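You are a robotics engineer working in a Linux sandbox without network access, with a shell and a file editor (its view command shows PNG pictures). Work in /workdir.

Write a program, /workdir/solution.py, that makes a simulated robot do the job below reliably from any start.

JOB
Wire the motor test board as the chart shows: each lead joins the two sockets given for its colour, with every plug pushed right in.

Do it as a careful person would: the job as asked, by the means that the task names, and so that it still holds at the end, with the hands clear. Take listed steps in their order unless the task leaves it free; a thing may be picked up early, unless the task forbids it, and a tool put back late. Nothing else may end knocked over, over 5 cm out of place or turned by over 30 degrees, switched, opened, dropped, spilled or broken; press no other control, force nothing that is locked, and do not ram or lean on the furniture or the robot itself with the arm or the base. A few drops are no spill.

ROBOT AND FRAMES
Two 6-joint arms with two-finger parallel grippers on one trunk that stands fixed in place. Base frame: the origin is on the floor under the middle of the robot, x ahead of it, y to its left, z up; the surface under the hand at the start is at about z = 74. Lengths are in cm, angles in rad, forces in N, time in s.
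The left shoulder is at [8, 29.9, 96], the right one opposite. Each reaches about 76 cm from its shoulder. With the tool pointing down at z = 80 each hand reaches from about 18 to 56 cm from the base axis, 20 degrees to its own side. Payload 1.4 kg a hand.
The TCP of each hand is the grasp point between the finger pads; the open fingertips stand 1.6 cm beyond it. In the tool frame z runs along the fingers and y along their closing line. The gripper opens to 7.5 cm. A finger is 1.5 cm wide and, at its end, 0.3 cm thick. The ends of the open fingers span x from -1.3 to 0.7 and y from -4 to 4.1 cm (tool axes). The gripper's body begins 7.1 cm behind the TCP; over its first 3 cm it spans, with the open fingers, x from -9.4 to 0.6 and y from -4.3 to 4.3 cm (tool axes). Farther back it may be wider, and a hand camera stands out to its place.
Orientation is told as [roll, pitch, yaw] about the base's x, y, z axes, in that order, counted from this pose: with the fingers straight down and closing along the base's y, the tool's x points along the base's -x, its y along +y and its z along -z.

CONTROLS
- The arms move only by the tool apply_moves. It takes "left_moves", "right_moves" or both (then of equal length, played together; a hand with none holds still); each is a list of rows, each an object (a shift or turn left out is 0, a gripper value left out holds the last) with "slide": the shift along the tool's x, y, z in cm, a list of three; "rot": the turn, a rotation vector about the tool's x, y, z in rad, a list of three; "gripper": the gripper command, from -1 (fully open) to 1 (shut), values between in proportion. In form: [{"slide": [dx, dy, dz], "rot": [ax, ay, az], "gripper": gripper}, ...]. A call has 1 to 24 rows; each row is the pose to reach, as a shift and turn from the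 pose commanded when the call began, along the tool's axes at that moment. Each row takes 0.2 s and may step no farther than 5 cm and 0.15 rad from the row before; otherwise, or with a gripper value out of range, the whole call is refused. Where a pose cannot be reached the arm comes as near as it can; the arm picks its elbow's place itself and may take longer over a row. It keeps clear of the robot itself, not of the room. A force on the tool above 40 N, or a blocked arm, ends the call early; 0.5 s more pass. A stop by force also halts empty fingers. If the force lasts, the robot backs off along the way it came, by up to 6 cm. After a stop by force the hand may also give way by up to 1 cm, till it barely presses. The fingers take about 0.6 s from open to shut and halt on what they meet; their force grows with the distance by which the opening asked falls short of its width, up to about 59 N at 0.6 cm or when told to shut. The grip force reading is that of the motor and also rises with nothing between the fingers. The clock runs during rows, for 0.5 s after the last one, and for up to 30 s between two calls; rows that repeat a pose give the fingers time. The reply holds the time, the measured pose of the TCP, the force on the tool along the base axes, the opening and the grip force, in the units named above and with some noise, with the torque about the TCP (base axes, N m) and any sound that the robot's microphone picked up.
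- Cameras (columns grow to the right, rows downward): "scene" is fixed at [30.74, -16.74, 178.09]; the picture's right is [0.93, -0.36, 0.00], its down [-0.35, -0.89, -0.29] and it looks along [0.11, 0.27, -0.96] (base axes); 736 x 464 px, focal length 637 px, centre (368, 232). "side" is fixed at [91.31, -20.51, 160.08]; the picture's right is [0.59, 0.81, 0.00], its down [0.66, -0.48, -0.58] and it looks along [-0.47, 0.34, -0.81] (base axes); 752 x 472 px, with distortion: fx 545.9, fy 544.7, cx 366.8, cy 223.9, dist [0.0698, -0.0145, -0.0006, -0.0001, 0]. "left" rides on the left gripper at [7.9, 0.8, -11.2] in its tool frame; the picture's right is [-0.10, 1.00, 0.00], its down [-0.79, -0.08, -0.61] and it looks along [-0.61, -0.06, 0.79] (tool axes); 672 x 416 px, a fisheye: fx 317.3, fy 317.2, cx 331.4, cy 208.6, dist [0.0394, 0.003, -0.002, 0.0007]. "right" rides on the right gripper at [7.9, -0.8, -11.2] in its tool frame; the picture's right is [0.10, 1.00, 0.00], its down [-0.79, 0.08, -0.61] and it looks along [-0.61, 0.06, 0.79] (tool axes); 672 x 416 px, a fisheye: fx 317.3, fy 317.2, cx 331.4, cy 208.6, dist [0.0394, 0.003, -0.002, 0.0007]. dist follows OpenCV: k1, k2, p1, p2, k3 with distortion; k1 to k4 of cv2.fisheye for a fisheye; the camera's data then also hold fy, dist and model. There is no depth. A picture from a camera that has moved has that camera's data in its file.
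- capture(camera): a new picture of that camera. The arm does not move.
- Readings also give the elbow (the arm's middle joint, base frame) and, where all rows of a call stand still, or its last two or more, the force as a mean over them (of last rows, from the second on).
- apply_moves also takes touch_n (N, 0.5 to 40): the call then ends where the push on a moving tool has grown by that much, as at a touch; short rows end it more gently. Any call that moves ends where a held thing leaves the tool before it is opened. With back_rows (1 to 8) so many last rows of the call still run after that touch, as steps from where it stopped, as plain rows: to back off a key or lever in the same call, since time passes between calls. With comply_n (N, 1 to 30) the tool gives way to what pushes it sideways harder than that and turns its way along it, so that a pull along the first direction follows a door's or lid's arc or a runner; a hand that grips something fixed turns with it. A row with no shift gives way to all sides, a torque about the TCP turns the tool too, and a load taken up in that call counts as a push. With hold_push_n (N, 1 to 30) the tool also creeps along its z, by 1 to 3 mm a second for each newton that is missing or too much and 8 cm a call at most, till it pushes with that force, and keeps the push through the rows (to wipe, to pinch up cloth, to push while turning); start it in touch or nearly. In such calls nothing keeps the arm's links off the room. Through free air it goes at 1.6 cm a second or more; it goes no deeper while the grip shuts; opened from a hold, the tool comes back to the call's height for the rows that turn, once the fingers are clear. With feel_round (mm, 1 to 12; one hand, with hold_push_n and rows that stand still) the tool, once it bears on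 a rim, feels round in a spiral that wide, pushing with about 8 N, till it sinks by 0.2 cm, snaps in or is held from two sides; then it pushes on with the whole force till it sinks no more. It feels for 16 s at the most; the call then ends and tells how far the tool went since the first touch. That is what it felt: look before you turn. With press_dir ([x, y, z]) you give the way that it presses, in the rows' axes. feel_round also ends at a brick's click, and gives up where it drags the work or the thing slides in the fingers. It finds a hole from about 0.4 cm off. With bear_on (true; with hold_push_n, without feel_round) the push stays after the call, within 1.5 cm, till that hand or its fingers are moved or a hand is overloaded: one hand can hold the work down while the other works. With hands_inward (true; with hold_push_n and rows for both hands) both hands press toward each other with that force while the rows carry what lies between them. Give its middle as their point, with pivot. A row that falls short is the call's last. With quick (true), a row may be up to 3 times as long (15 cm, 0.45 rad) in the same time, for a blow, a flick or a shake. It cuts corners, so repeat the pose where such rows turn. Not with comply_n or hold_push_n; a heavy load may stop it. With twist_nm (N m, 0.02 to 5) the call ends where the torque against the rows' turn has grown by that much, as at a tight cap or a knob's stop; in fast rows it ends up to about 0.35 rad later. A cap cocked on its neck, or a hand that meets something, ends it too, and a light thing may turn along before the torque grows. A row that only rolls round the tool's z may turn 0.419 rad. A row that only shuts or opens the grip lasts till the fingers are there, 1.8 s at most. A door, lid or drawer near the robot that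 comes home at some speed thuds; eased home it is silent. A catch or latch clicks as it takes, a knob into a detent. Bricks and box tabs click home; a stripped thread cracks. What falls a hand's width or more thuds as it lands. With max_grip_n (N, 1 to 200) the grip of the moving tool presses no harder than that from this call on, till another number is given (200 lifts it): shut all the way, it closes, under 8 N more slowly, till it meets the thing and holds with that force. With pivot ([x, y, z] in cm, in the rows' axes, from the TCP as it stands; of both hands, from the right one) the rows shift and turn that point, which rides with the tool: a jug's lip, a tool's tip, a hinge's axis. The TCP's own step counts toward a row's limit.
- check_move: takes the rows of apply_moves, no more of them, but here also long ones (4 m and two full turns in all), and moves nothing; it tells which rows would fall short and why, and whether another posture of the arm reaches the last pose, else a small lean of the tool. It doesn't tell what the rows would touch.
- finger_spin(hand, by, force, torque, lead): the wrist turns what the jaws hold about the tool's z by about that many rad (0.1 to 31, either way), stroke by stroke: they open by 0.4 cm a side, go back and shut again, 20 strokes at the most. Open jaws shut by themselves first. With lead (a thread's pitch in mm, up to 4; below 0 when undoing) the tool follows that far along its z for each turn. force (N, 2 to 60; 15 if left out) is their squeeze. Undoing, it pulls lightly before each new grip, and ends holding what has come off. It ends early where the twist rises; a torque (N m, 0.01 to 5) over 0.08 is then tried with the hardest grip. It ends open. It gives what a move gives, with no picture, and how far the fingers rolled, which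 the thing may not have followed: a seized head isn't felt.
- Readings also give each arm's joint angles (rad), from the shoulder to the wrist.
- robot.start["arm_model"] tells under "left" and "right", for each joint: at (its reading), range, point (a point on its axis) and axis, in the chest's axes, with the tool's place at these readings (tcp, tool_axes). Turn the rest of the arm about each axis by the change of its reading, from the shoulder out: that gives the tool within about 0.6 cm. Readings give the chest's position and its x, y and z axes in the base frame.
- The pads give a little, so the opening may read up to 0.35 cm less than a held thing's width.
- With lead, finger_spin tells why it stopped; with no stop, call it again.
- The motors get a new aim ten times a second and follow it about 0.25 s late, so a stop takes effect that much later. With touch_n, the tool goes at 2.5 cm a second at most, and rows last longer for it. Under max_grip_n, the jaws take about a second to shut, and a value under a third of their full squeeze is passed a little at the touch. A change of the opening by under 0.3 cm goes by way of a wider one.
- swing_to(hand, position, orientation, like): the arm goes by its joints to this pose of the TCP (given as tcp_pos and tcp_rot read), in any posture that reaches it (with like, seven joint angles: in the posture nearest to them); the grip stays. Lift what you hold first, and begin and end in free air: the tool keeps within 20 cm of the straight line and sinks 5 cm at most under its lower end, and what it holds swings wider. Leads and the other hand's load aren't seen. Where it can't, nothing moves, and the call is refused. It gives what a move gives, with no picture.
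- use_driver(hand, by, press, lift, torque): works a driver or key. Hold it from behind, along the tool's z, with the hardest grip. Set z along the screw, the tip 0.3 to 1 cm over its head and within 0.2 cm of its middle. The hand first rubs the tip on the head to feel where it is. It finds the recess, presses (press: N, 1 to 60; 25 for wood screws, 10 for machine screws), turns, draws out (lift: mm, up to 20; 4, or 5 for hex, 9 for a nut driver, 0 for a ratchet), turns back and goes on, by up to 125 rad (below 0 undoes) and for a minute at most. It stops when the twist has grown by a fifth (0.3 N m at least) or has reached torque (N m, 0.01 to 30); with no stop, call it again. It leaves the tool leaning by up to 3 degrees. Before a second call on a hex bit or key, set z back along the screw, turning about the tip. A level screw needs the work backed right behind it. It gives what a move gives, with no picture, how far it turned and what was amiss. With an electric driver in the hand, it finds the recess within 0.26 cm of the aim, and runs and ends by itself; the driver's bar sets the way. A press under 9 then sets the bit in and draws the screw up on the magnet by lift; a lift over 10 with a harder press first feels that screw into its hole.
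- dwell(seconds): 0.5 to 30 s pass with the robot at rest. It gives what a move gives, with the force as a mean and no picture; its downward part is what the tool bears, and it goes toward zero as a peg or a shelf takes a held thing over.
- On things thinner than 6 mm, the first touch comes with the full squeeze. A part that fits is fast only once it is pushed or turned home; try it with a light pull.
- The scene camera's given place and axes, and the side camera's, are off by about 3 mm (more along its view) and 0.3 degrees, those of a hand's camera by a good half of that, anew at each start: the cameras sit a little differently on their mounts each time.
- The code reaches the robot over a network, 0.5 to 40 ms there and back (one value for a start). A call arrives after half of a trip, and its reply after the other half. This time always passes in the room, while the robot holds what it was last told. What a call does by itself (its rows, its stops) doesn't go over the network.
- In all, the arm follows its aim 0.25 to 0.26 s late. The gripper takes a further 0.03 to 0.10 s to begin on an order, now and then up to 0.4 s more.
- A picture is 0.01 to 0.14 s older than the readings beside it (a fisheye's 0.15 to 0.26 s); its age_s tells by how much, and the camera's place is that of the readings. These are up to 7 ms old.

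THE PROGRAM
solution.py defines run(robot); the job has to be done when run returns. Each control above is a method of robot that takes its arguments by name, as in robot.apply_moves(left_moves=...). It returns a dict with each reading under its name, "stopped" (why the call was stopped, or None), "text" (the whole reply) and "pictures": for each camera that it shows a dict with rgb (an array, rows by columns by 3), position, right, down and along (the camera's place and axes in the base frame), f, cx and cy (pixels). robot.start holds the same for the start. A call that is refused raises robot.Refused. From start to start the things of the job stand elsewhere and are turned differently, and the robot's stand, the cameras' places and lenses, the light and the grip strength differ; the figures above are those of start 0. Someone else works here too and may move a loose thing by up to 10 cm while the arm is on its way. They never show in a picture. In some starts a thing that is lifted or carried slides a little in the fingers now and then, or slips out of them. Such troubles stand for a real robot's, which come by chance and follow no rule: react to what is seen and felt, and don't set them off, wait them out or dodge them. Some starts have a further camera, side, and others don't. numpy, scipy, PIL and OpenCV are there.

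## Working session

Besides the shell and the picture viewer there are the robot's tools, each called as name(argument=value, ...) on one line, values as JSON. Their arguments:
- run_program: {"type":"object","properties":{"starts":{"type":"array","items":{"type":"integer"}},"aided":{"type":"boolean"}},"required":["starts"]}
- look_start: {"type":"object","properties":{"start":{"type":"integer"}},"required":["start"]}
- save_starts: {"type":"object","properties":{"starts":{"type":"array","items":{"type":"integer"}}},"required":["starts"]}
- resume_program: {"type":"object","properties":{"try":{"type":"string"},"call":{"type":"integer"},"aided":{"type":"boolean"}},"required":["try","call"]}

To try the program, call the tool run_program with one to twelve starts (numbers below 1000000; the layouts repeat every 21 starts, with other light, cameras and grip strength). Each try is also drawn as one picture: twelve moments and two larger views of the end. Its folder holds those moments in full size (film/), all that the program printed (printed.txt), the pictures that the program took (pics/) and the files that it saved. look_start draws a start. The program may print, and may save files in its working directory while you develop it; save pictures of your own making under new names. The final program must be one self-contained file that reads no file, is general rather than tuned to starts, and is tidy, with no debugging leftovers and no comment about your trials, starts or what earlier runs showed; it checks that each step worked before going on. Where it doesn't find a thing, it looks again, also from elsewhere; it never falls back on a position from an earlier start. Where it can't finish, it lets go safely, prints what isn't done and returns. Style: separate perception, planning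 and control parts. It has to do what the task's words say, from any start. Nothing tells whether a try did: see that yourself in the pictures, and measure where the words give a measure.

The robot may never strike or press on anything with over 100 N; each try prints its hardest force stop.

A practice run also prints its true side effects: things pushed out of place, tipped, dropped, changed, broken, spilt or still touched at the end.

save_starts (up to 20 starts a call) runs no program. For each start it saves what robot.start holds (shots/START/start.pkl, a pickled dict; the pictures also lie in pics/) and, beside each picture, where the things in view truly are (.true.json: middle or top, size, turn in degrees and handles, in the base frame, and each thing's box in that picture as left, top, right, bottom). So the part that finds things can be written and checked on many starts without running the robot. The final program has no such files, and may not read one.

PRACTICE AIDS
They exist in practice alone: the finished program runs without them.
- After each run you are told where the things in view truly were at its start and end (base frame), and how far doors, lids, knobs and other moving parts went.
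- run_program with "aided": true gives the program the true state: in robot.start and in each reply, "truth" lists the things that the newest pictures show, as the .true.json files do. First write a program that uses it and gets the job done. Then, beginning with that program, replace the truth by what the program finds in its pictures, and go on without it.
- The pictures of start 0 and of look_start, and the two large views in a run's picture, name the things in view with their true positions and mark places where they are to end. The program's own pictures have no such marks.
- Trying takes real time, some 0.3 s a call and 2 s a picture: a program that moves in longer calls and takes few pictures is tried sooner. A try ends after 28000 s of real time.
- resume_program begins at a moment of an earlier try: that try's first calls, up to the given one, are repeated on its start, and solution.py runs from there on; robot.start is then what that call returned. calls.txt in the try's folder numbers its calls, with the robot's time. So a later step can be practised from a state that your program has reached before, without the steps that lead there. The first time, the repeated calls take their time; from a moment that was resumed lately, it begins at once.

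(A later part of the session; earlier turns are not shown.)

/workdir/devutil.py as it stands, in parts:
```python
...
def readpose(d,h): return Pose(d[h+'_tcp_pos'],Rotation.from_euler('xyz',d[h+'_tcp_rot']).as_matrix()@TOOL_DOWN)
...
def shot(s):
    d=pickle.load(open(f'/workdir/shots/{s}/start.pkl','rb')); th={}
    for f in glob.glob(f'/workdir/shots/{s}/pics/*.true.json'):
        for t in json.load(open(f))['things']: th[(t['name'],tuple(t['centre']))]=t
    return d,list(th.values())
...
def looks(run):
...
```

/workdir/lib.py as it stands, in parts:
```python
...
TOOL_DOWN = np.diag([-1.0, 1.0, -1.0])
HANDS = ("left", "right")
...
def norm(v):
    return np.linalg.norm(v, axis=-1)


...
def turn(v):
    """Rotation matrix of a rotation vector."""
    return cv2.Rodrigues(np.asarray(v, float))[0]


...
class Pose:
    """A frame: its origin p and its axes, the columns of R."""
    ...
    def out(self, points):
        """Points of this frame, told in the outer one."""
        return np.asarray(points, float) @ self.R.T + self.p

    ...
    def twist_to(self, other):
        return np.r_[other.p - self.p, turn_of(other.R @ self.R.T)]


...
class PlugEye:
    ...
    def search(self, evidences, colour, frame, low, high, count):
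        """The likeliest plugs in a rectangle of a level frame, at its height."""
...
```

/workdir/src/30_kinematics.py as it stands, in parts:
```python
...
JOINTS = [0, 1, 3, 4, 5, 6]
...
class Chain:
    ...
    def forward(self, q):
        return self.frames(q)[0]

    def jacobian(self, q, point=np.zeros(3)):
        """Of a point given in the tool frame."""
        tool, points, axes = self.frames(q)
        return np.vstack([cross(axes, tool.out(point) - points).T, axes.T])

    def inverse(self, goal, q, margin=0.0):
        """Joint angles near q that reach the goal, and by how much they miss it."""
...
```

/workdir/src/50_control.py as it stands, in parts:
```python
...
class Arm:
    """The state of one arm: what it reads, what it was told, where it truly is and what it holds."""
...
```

View /workdir/v/a.png

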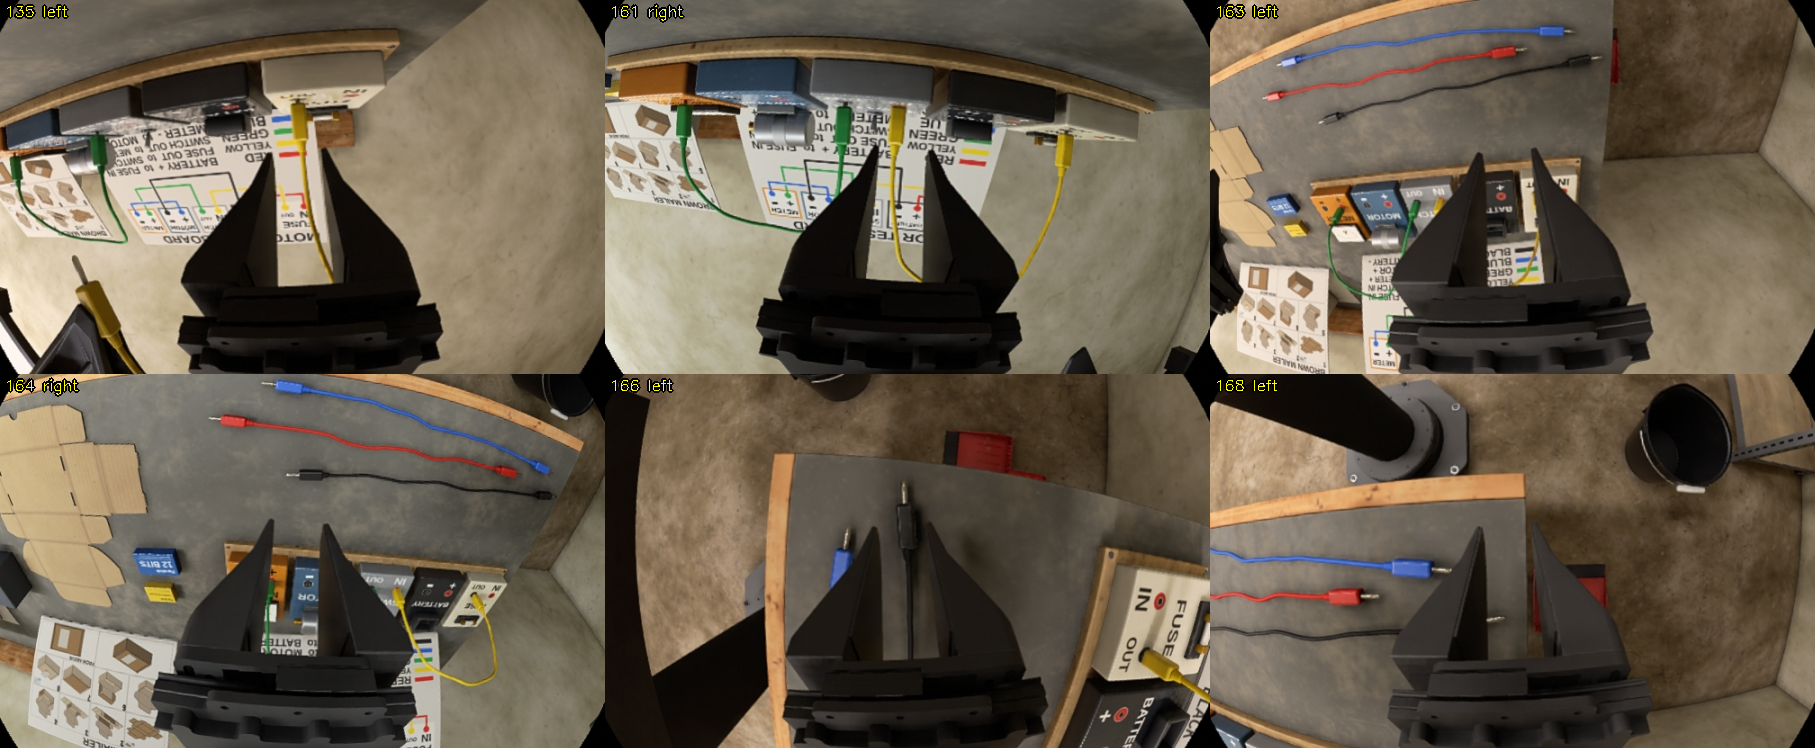

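```bash
cd /workdir; cat > pushes.py <<'E'
import sys; from devutil import *
L,K=looks(sys.argv[1])
for rng in sys.argv[2:]:
  a,b=map(int,rng.split('-')); p0=None
  for e in L:
    if e[0]=='call' and a<=e[1]<=b and e[2]=='apply_moves':
        h=list(e[3])[0].split('_')[0]; r=e[4]; P=readpose(r,h); p0=p0 or P; t=min([t for t in r['truth'] if t['name'].endswith('plug')],key=lambda t:norm(np.array(t['centre'])-P.p))
        print(e[1],h,'F',r.get(h+'_mean force',r[h+'_force']),'T',r[h+'_wrist_torque'],'dtip',(P.out([2.8,0,2.85])-p0.out([2.8,0,2.85])).round(2),'rot',np.degrees(p0.twist_to(P)[3:]).round(1),t['centre'],t['tilt'],t['foot_top_z'],r.get('heard',''),r[h+'_gripper_force'])
  print()
E
python3 pushes.py 016 35-39 47-57 69-78 108-111 124-133 151-159
```

```text
35 left F [-2.8, 1.0, 0.8] T [0.02, 0.05, 0.04] dtip [0. 0. 0.] rot [0. 0. 0.] [54.4, 9.6, 80.8] 1 [78.1, 83.6]  59.1
36 left F [0.3, 0.2, 0.3] T [-0.02, 0.04, -0.01] dtip [ 0.18 -0.07  0.09] rot [ 0.2 -0.3 -0. ] [54.6, 9.6, 81.0] 1 [78.3, 83.7]  59.0
37 left F [-1.16, 0.66, 2.34] T [-0.04, -0.02, -0.01] dtip [-0.08  0.18 -0.22] rot [ 0.5  0.3 -0. ] [54.3, 9.7, 80.7] 1 [78.0, 83.4]  59.3
38 left F [-1.22, 0.12, 6.33] T [0.01, -0.01, -0.03] dtip [-0.18  0.17 -0.37] rot [ 0.3 -0.2 -0.1] [54.3, 9.7, 80.7] 1 [78.0, 83.4]  58.9
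39 left F [-0.42, -0.29, 8.87] T [0.01, -0.04, 0.02] dtip [-0.2   0.18 -0.45] rot [ 0.3 -0.4 -0.1] [54.3, 9.7, 80.7] 0 [78.0, 83.4]  58.7

47 left F [-0.3, 0.6, 1.7] T [0.01, 0.07, -0.01] dtip [0. 0. 0.] rot [0. 0. 0.] [54.7, 9.5, 81.0] 1 [78.3, 83.7]  58.9
48 left F [-0.34, 0.47, 1.55] T [0.0, -0.04, 0.04] dtip [-0.26  0.17 -0.42] rot [ 0.3  0.8 -0.1] [54.5, 9.5, 80.6] 2 [77.9, 83.3]  59.3
49 left F [2.17, -1.04, 2.53] T [-0.05, -0.06, 0.01] dtip [-0.33  0.09 -0.57] rot [-0.1  0.3 -0.3] [54.5, 9.4, 80.5] 1 [77.8, 83.2]  59.2
50 left F [3.96, -0.78, 3.37] T [-0.02, -0.18, 0.01] dtip [-0.43 -0.04 -0.7 ] rot [-0.6  0.1 -0.2] [54.5, 9.4, 80.5] 1 [77.7, 83.2]  58.7
51 left F [4.24, 0.06, 4.97] T [-0.03, -0.2, -0.02] dtip [-0.5  -0.04 -1.11] rot [-0.4  0.3 -0.3] [54.5, 9.4, 80.2] 1 [77.5, 82.9]  58.8
52 left F [7.15, -0.77, 3.76] T [-0.05, -0.31, -0.03] dtip [-0.61 -0.05 -1.48] rot [-0.3  0.5 -0.3] [54.5, 9.4, 79.9] 1 [77.2, 82.6]  59.3
53 left F [7.85, -0.61, 6.39] T [-0.03, -0.35, -0.05] dtip [-0.68 -0.02 -1.77] rot [-0.6  0.2 -0.3] [54.5, 9.4, 79.7] 1 [77.0, 82.4]  58.9
54 left F [6.38, -0.81, 9.44] T [-0.02, -0.37, -0.02] dtip [-0.87  0.06 -2.24] rot [ 0.   0.7 -0.2] [54.5, 9.4, 79.4] 1 [76.7, 82.1]  59.2
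55 left F [7.61, -0.37, -5.31] T [0.01, -0.2, 0.01] dtip [-0.31 -0.17 -1.51] rot [-1.2 -1.1  0.1] [54.5, 9.5, 79.4] 1 [76.7, 82.2]  58.6
56 left F [2.46, -0.29, -1.72] T [-0.05, -0.05, 0.01] dtip [-0.85  0.04 -1.89] rot [-0.4  0.1 -0.1] [54.5, 9.4, 79.4] 1 [76.7, 82.2]  0.0
57 left F [1.15, -0.4, -1.14] T [-0.03, 0.0, 0.0] dtip [-7.97  0.02  1.11] rot [-0.1  0.7 -0.4] [54.5, 9.4, 79.4] 1 [76.7, 82.2]  0.0

69 right F [-1.2, 0.1, 0.8] T [-0.03, 0.0, -0.02] dtip [0. 0. 0.] rot [0. 0. 0.] [54.6, -5.7, 80.9] 2 [78.2, 83.7]  58.4
70 right F [0.85, 1.01, 0.79] T [-0.06, -0.03, -0.02] dtip [-0.18 -0.07 -0.37] rot [-0.2  0.8  0.3] [54.5, -5.7, 80.6] 2 [77.9, 83.3]  59.3
71 right F [1.81, 0.74, 3.52] T [-0.03, -0.09, 0.01] dtip [-0.28  0.13 -0.61] rot [0.3 0.3 0.4] [54.5, -5.7, 80.5] 2 [77.8, 83.2]  59.1
72 right F [4.66, 0.43, 3.59] T [0.0, -0.19, 0.03] dtip [-0.39  0.33 -0.83] rot [0.6 0.3 0.4] [54.5, -5.7, 80.3] 2 [77.6, 83.1]  58.4
73 right F [5.71, 0.09, 4.12] T [0.05, -0.31, -0.04] dtip [-0.52  0.33 -1.18] rot [ 0.3  0.5 -0.1] [54.5, -5.6, 80.1] 2 [77.4, 82.8]  58.7
74 right F [7.86, 0.83, 3.67] T [0.06, -0.34, 0.0] dtip [-0.63  0.33 -1.58] rot [0.5 0.6 0.3] [54.5, -5.7, 79.8] 2 [77.1, 82.5]  59.0
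75 right F [6.94, 0.59, 8.07] T [0.04, -0.33, 0.06] dtip [-0.65  0.34 -1.86] rot [0.8 0.4 0.2] [54.5, -5.7, 79.6] 2 [76.9, 82.4]  59.2
76 right F [5.58, 0.34, 10.96] T [0.01, -0.35, 0.03] dtip [-0.81  0.26 -2.22] rot [0.3 0.7 0. ] [54.5, -5.7, 79.5] 1 [76.8, 82.2]  59.3
77 right F [-0.44, -1.67, 1.12] T [0.02, -0.07, -0.03] dtip [-0.23  0.35 -1.48] rot [ 0.7 -0.4 -0.5] [54.5, -5.6, 79.5] 2 [76.8, 82.2]  59.0
78 right F [-0.8, -0.94, 0.86] T [0.04, -0.06, 0.02] dtip [-0.55  0.25 -1.72] rot [ 0.2  0.2 -0.2] [54.5, -5.6, 79.5] 1 [76.8, 82.2]  0.1

108 left F [0.5, 0.4, 0.5] T [-0.01, 0.0, 0.01] dtip [0. 0. 0.] rot [0. 0. 0.] [54.5, 28.7, 80.8] 0 [78.1, 83.5]  59.7
109 left F [0.61, 0.56, 1.45] T [0.0, -0.04, 0.0] dtip [-0.17 -0.05 -0.22] rot [ 0.1  0.3 -0. ] [54.4, 28.6, 80.6] 1 [77.9, 83.3]  58.6
110 left F [0.63, 0.24, 4.27] T [-0.02, -0.09, 0.02] dtip [-0.24 -0.02 -0.34] rot [0.2 0.  0.1] [54.3, 28.6, 80.6] 1 [77.9, 83.3]  58.6
111 left F [4.34, 0.05, 2.78] T [-0.01, -0.2, 0.01] dtip [-0.27 -0.03 -0.4 ] rot [0.1 0.  0.1] [54.3, 28.6, 80.6] 1 [77.9, 83.3]  58.8

124 left F [-1.3, 0.1, -0.3] T [-0.02, -0.01, 0.04] dtip [0. 0. 0.] rot [0. 0. 0.] [54.8, 28.6, 80.9] 0 [78.2, 83.6]  59.0
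125 left F [2.33, 0.37, 0.24] T [-0.01, -0.03, -0.01] dtip [-0.34 -0.1  -0.44] rot [ 0.1  0.7 -0.2] [54.5, 28.6, 80.5] 1 [77.7, 83.2]  59.3
126 left F [1.46, 0.08, 2.86] T [0.01, -0.08, 0.0] dtip [-0.39 -0.08 -0.75] rot [ 0.1  0.5 -0.2] [54.5, 28.6, 80.2] 0 [77.5, 82.9]  58.4
127 left F [3.37, 0.38, 3.05] T [0.02, -0.21, -0.01] dtip [-0.44 -0.06 -1.  ] rot [ 0.2  0.5 -0.1] [54.5, 28.6, 80.0] 0 [77.3, 82.7]  58.7
128 left F [6.06, 0.52, 3.4] T [0.02, -0.25, -0.05] dtip [-0.55 -0.05 -1.27] rot [ 0.2  0.4 -0.1] [54.5, 28.6, 79.9] 0 [77.2, 82.6]  59.3
129 left F [6.85, 0.43, 5.36] T [0.02, -0.29, 0.0] dtip [-0.71 -0.05 -1.6 ] rot [0.2 0.3 0. ] [54.5, 28.6, 79.7] 1 [77.0, 82.4]  59.0
130 left F [4.77, -0.29, 9.1] T [0.03, -0.27, -0.02] dtip [-0.94  0.04 -1.98] rot [0.3 0.7 0.1] [54.5, 28.6, 79.6] 1 [76.9, 82.3]  59.0
131 left F [7.8, 0.41, 9.7] T [-0.02, -0.32, -0.03] dtip [-1.04 -0.03 -2.28] rot [0.4 0.2 0.2] [54.4, 28.6, 79.4] 2 [76.6, 82.1]  58.7
132 left F [13.91, -0.49, -9.37] T [0.02, -0.15, 0.01] dtip [-0.41  0.01 -1.45] rot [ 0.1 -1.5  0. ] [54.4, 28.6, 79.4] 3 [76.7, 82.1]  59.0
133 left F [3.75, 0.24, -2.64] T [0.0, -0.03, 0.0] dtip [-0.8  -0.05 -1.79] rot [ 0.2 -0.6  0.1] [54.5, 28.6, 79.4] 1 [76.7, 82.1]  0.1

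151 right F [2.5, 3.7, -0.9] T [0.0, 0.03, -0.02] dtip [0. 0. 0.] rot [0. 0. 0.] [54.6, 13.6, 80.9] 0 [78.2, 83.6]  59.4
152 right F [3.13, 3.93, 0.26] T [-0.01, -0.05, 0.01] dtip [-0.2  -0.09 -0.44] rot [-0.1  0.3  0.3] [54.4, 13.6, 80.6] 0 [77.8, 83.3]  59.3
153 right F [-0.19, -1.55, 2.62] T [0.05, -0.13, 0.0] dtip [-0.28  0.09 -0.84] rot [0.3 0.5 0.4] [54.5, 13.6, 80.3] 0 [77.6, 83.0]  59.1
154 right F [0.34, -2.07, 4.27] T [0.08, -0.1, 0.05] dtip [-0.43  0.21 -1.48] rot [0.2 0.8 0.4] [54.5, 13.6, 79.8] 1 [77.0, 82.5]  59.0
155 right F [-0.61, -1.74, 8.53] T [0.07, -0.13, -0.01] dtip [-0.5   0.24 -1.83] rot [0.1 0.6 0.4] [54.5, 13.6, 79.6] 0 [76.9, 82.3]  59.1
156 right F [2.71, 0.55, 8.48] T [-0.01, -0.21, 0.0] dtip [-0.66  0.19 -2.37] rot [0.2 0.9 0.4] [54.5, 13.6, 79.2] 1 [76.4, 81.9] snap 58.5
157 right F [0.34, -0.75, 13.95] T [-0.08, -0.14, 0.0] dtip [-0.69  0.18 -2.62] rot [0.1 0.3 0.5] [54.5, 13.6, 79.1] 1 [76.4, 81.8]  59.2
158 right F [-0.33, -0.54, 1.25] T [0.0, 0.05, 0.01] dtip [-0.29  0.18 -1.89] rot [ 0.6 -0.5 -0.1] [54.5, 13.6, 79.1] 1 [76.4, 81.8]  59.0
159 right F [0.38, 0.35, 0.25] T [-0.02, 0.01, -0.05] dtip [-0.51  0.09 -2.2 ] rot [ 0.2 -0.   0.2] [54.5, 13.6, 79.1] 1 [76.4, 81.8]  0.2
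```

```bash
cd /workdir; cat > stiff.py <<'E'
import sys; from devutil import *
import re
run=sys.argv[1]; L,K=looks(run); d,_=shot(int(re.search(r'start(\d+)',glob.glob(f'runs/{run}*')[0]).group(1))); arms={h:Arm(h,d) for h in HANDS}; cmd={}; R={h:[] for h in HANDS}
for e in L:
    if e[0]!='call': continue
    if e[2]=='swing_to': cmd[e[3]['hand']]=Pose(e[3]['position'],Rotation.from_euler('xyz',e[3]['orientation']).as_matrix()@TOOL_DOWN)
    if e[2]=='apply_moves':
        for h in HANDS:
            if h+'_moves' in e[3]:
                row=e[3][h+'_moves'][-1]; cmd[h]=cmd[h]*Pose(row['slide'],turn(row['rot'])); r=e[4]; P=readpose(r,h); q=np.array(r[h+'_joint angles'])[JOINTS]; ch=arms[h].chain
                qr,_=ch.inverse(P,q); qc,_=ch.inverse(cmd[h],q); J=ch.jacobian(q); F=np.array(r.get(h+'_mean force',r[h+'_force'])); T=np.array(r[h+'_wrist_torque'])
                R[h].append(np.r_[e[1],qc-qr,-(J[:3].T@F/100+J[3:].T@T),P.twist_to(cmd[h]),F,ch.forward(q).twist_to(P)[:3]])
for h in HANDS:
    A=np.array(R[h])
    for j in range(6):
        k,b=np.polyfit(A[:,1+j],A[:,7+j],1); print(h,j,'K %.1f'%k,'dq0 %.4f'%(-b/k),'resid %.3f'%np.std(A[:,7+j]-k*A[:,1+j]-b),'tau free pct',np.percentile(A[:,7+j],[5,25,50,75,95]).round(2))
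    for a in A[:40:2]: print(int(a[0]),(a[1:7]*1000).round(1),a[7:13].round(2),a[13:16].round(2),a[19:22],a[22:25].round(2))
E
python3 stiff.py 016
```

```text
left 0 K 21.2 dq0 -0.0038 resid 0.347 tau free pct [-0.36 -0.09  0.06  0.21  0.89]
left 1 K 224.7 dq0 -0.0007 resid 1.035 tau free pct [-0.64 -0.26  0.04  0.7   4.36]
left 2 K 178.4 dq0 -0.0030 resid 1.191 tau free pct [-0.62 -0.22  0.13  0.72  4.54]
left 3 K 13.7 dq0 0.0027 resid 0.223 tau free pct [-0.45 -0.15  0.06  0.4   2.37]
left 4 K 11.6 dq0 0.0027 resid 0.086 tau free pct [-0.27 -0.09 -0.03  0.02  0.12]
left 5 K 2.8 dq0 0.0012 resid 0.042 tau free pct [-0.09 -0.03 -0.    0.01  0.06]
3 [ 1.8  0.2 -5.4  4.5  4.1  0.7] [ 0.11 -0.14 -0.24 -0.08 -0.06  0.01] [0.01 0.01 0.13] [-0.48  0.41 -0.69] [-0.01  0.    0.  ]
8 [-1.7  4.3 -4.4 -1.7 -1.3 -2.6] [ 0.43 -0.26 -0.62 -0.46 -0.02 -0.03] [ 0.1   0.01 -0.12] [-1.5  1.4  0.4] [0.04 0.01 0.05]
10 [-2.2 -5.6  8.4 -2.  -2.8 -3.6] [-0.63  1.18  1.08  0.36 -0.07  0.05] [-0.1   0.12  0.05] [ 1.8 -2.1  1.8] [ 0.04  0.04 -0.01]
12 [-2.3 -5.  -0.2  5.6 -5.  -2.2] [ 0.01 -0.4   0.15  0.38  0.05  0.08] [-0.02  0.05  0.18] [ 1.3 -0.2 -1.7] [ 0.   -0.02 -0.01]
23 [-1.   2.2 -3.1 -3.4  1.6  4.8] [-0.06 -0.19  0.34  0.16  0.14  0.  ] [ 0.14 -0.04  0.07] [ 1.63 -0.83 -0.84] [0.04 0.04 0.09]
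28 [  0.6   3.6   4.2 -15.5   2.8  -6.3] [-0.16  0.47 -0.19 -0.09 -0.06  0.01] [ 0.05  0.01 -0.06] [-2.   0.5  1.5] [0.01 0.1  0.03]
30 [ 1.2  1.9 -3.2 -5.3  2.9 -5.4] [ 0.08 -0.64 -0.57 -0.25 -0.03 -0.01] [ 0.14 -0.07  0.11] [-0.5  0.3 -1.2] [0.03 0.07 0.07]
32 [ 2.3  1.8 -2.3 -4.   5.4 -3.9] [ 0.1  -0.74 -0.59 -0.28 -0.01  0.03] [ 0.08 -0.07  0.07] [-0.2  0.3 -1.4] [-0.03  0.05 -0.02]
35 [ 1.7  3.9 -5.2 -5.7  5.1 -3.8] [-0.06 -0.08 -0.82 -0.42 -0.11  0.04] [ 0.18 -0.09  0.09] [-2.8  1.   0.8] [-0.03  0.06 -0.01]
37 [ 2.7  5.7 -2.8 21.6 -3.   0.6] [ 0.07  1.    0.34  0.19 -0.12 -0.  ] [-0.37 -0.   -0.54] [-1.16  0.66  2.34] [-0.    0.06 -0.02]
39 [ -0.5   9.5   3.7  97.8 -19.8   0.7] [-0.2   4.36  2.88  1.44 -0.27 -0.03] [-1.82  0.7  -2.15] [-0.42 -0.29  8.87] [-0.01 -0.02  0.01]
41 [-1.   0.9 -7.5  3.2 -3.  -2.1] [-0.2  -0.19 -0.1  -0.03  0.08 -0.04] [ 0.18 -0.09  0.15] [-0.1 -0.4 -0.5] [-0.05  0.06 -0.04]
44 [ 1.  -0.6  1.2 -3.8 -4.1 -1.3] [-0.39 -0.03  0.22  0.1   0.12 -0.04] [-0.01 -0.12  0.04] [ 0.5 -1.1 -0.3] [-0.04  0.08 -0.06]
47 [ 0.4  1.2  0.9 -7.9 -1.4 -0.2] [ 0.22  0.7   0.31  0.12 -0.12  0.04] [ 0.06 -0.08  0.03] [-0.3  0.6  1.7] [-0.04  0.02 -0.04]
49 [ 0.3  6.1  5.7 57.3 -6.2 -1.7] [-0.04  1.69  1.77  0.9  -0.   -0.1 ] [-1.17  0.54 -1.4 ] [ 2.17 -1.04  2.53] [-0.01  0.08 -0.01]
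51 [  3.8   6.3   4.3 132.9 -13.4  -3.7] [ 0.89  3.21  3.14  1.62 -0.36 -0.02] [-2.45  0.95 -2.49] [4.24 0.06 4.97] [-0.04  0.06 -0.04]
53 [  5.6  15.8   7.1 193.8 -23.3  -6.1] [ 1.28  4.6   4.98  2.57 -0.47 -0.04] [-3.83  1.48 -3.84] [ 7.85 -0.61  6.39] [0.01 0.01 0.  ]
55 [ 1.3 -2.5 -7.5 45.9 -3.  -6.3] [ 1.42 -1.4   0.88  0.4  -0.13 -0.  ] [-0.44  0.15 -0.4 ] [ 7.61 -0.37 -5.31] [0.   0.06 0.  ]
57 [-1.3  3.9 -5.2  3.8  2.3  0.5] [ 0.08 -0.31  0.09  0.04  0.07 -0.04] [ 0.1   0.04 -0.05] [ 1.15 -0.4  -1.14] [ 0.01 -0.01  0.05]
60 [ 1.5  2.2 -3.7  0.9 -1.  -0.8] [-0.41 -0.33 -0.69 -0.61  0.05 -0.15] [ 0.01 -0.09  0.  ] [-2.6   0.47 -0.42] [-0.04 -0.04 -0.02]
right 0 K 92.9 dq0 -0.0016 resid 0.455 tau free pct [-0.49 -0.09  0.09  0.42  1.22]
right 1 K 208.0 dq0 0.0002 resid 1.287 tau free pct [-0.42 -0.13  0.06  0.58  5.27]
right 2 K 67.2 dq0 -0.0084 resid 1.378 tau free pct [-0.72 -0.31 -0.03  0.61  3.96]
right 3 K 13.4 dq0 0.0076 resid 0.267 tau free pct [-0.55 -0.21  0.02  0.28  1.84]
right 4 K 16.0 dq0 0.0011 resid 0.163 tau free pct [-0.71 -0.26 -0.08  0.04  0.34]
right 5 K 2.2 dq0 -0.0041 resid 0.066 tau free pct [-0.12 -0.03  0.01  0.04  0.11]
3 [  2.7  16.  -26.7  11.1   3.9   7.8] [-0.09 -0.3  -0.72 -0.57 -0.01  0.11] [0.22 0.26 0.04] [-1.85 -1.54 -0.87] [-0.01  0.03  0.04]
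14 [-3.1  5.7 -5.2  2.6  2.3 -3.8] [-0.04  0.06  0.1   0.06  0.    0.02] [ 0.09 -0.14 -0.1 ] [0.33 0.26 0.02] [ 0.02  0.03 -0.  ]
17 [ 1.3 -1.2 -2.1  6.9  0.6  3.8] [ 0.08 -0.05 -0.28 -0.26  0.05 -0.07] [-0.08  0.02  0.14] [-1.1 -0.6  0.4] [-0.01  0.01  0.01]
19 [ -2.2   8.7 -10.8   2.5   0.4   0.2] [ 0.17  0.26  0.06 -0.08 -0.11 -0.02] [ 0.12 -0.03 -0.16] [ 0.  -0.4  0.7] [0.   0.06 0.06]
21 [ 1.2 -1.9 -0.1  1.9 -3.1  6.5] [ 0.07  0.15  0.1   0.01 -0.09  0.03] [-0.08  0.08  0.06] [ 0.3 -0.1  0.3] [0.01 0.03 0.04]
59 [-2.6 -0.7  2.8 -6.8 -0.7  1.1] [ 0.23 -0.41 -0.62 -0.31 -0.08  0.05] [ 0.08 -0.07  0.03] [-0.7 -1.  -0.6] [0.01 0.05 0.04]
63 [-4.3  4.3 -5.1 -4.6 -6.3 -1.8] [ 0.15  0.   -0.45 -0.21 -0.16  0.01] [0.24 0.   0.01] [-1.51 -1.02  0.44] [0.   0.07 0.04]
66 [-3.   4.  -3.  -5.2 -6.7 -5.4] [ 0.01 -0.02 -0.26 -0.11 -0.05  0.01] [ 0.16  0.02 -0.04] [-0.9 -0.5  0.2] [0.04 0.01 0.02]
69 [ -2.    4.5   2.  -13.4  -7.3  -5.4] [-0.32  0.26 -0.06 -0.03 -0.    0.01] [ 0.09  0.05 -0.1 ] [-1.2  0.1  0.8] [0.03 0.03 0.05]
71 [-0.4  4.4  4.1 63.2 -6.4 -2.4] [ 0.09  2.1   1.88  0.93 -0.13 -0.  ] [-1.02 -0.66 -1.39] [1.81 0.74 3.52] [0.04 0.07 0.08]
73 [  0.9   9.2   8.7 121.  -29.1  -7.9] [ 1.43  3.04  3.25  1.68 -0.49 -0.07] [-2.16 -1.04 -2.7 ] [5.71 0.09 4.12] [-0.03  0.03  0.03]
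75 [  5.8  17.1  10.  190.8 -34.7  -7.3] [ 1.41  5.25  5.    2.55 -0.55 -0.03] [-3.52 -1.63 -4.08] [6.94 0.59 8.07] [ 0.03 -0.03  0.  ]
77 [ 2.4 -3.3 11.2 11.4 -8.1  0.4] [ 0.7   0.43 -0.03  0.04 -0.33  0.04] [-0.51 -0.07 -0.42] [-0.44 -1.67  1.12] [ 0.01 -0.04 -0.  ]
79 [ 5.5 -0.6 -5.  12.7  8.   7.7] [-0.09 -0.38  0.22  0.09  0.17 -0.04] [-0.11  0.12  0.03] [ 1.41  1.1  -1.41] [0.02 0.02 0.04]
84 [-1.2  0.6 -0.6  0.7 -0.3  0. ] [-0.1  -0.13 -0.27 -0.21  0.05 -0.03] [ 0.02 -0.03 -0.01] [-0.86 -0.35 -0.38] [ 0.02 -0.03  0.01]
94 [ 1.  -2.8  6.1 -4.6  3.5 -3.4] [-0.48 -0.    0.09  0.1   0.15 -0.01] [ 0.01 -0.03  0.01] [-0.5  1.1 -0.2] [-0.06  0.02 -0.01]
96 [ 0.1  1.9  3.  -5.7  4.5 -4.1] [-0.13 -0.04 -0.06 -0.04  0.04 -0.03] [ 0.06 -0.05 -0.13] [-0.4  0.2  0. ] [-0.   -0.03  0.  ]
98 [ 0.6 -0.9 -6.6  7.3 -0.5  5.3] [-0.07 -0.31 -0.12  0.1   0.15 -0.04] [0.01 0.07 0.19] [-0.3  0.1 -0.9] [-0.04  0.03  0.02]
136 [ 0.7  3.7 -7.   2.1  3.8  0.1] [ 0.63  0.15 -0.43 -0.37 -0.31  0.1 ] [0.06 0.07 0.04] [-0.9 -2.6  0.7] [-0.04 -0.02  0.02]
140 [-0.4  3.1  1.2 -3.9 -1.7 -2.8] [ 0.49 -0.5  -0.88 -0.61 -0.32  0.13] [ 0.01 -0.01 -0.2 ] [-2.01 -2.89 -0.14] [ 0.01 -0.04  0.01]
```

```bash
cd /workdir; ls; wc -l src/*; cat build.py; cat ed.py
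```

```text
__pycache__
build.py
cloudless.py
dev.py
devbot.py
devutil.py
ed.py
lastpics.py
lib.py
lk.py
mont.py
old
parts
pics
pushes.py
runs
shots
solution.py
src
start0
stiff.py
tab.py
tmpl.png
v
  158 src/10_geometry.py
   80 src/20_view.py
  147 src/21_board.py
  197 src/22_plugs.py
   92 src/23_outline.py
  117 src/30_kinematics.py
  263 src/40_planning.py
  162 src/50_control.py
  166 src/60_job.py
   61 src/90_dev.py
 1443 total
import glob,sys,re
src=''.join(open(f).read() for f in sorted(glob.glob('/workdir/src/[0-8]*.py')))
if 'final' in sys.argv:
    src=''.join(l for l in src.splitlines(True) if '#DEV' not in l)
else:
    src+=''.join(open(f).read() for f in sorted(glob.glob('/workdir/src/9*.py')))
open('/workdir/lib.py','w').write(src)
if 'lib' not in sys.argv: open('/workdir/solution.py','w').write(src)
print(len(src.splitlines()),'lines')
def sub(path, old, new):
    path='/workdir/src/'+path
    s=open(path).read(); assert s.count(old)==1, (path, s.count(old), old); open(path,'w').write(s.replace(old,new))
def between(path, a, b, new):
    path='/workdir/src/'+path
    s=open(path).read(); i=s.index(a); j=s.index(b,i+1) if b else len(s); open(path,'w').write(s[:i]+new+s[j:])
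```

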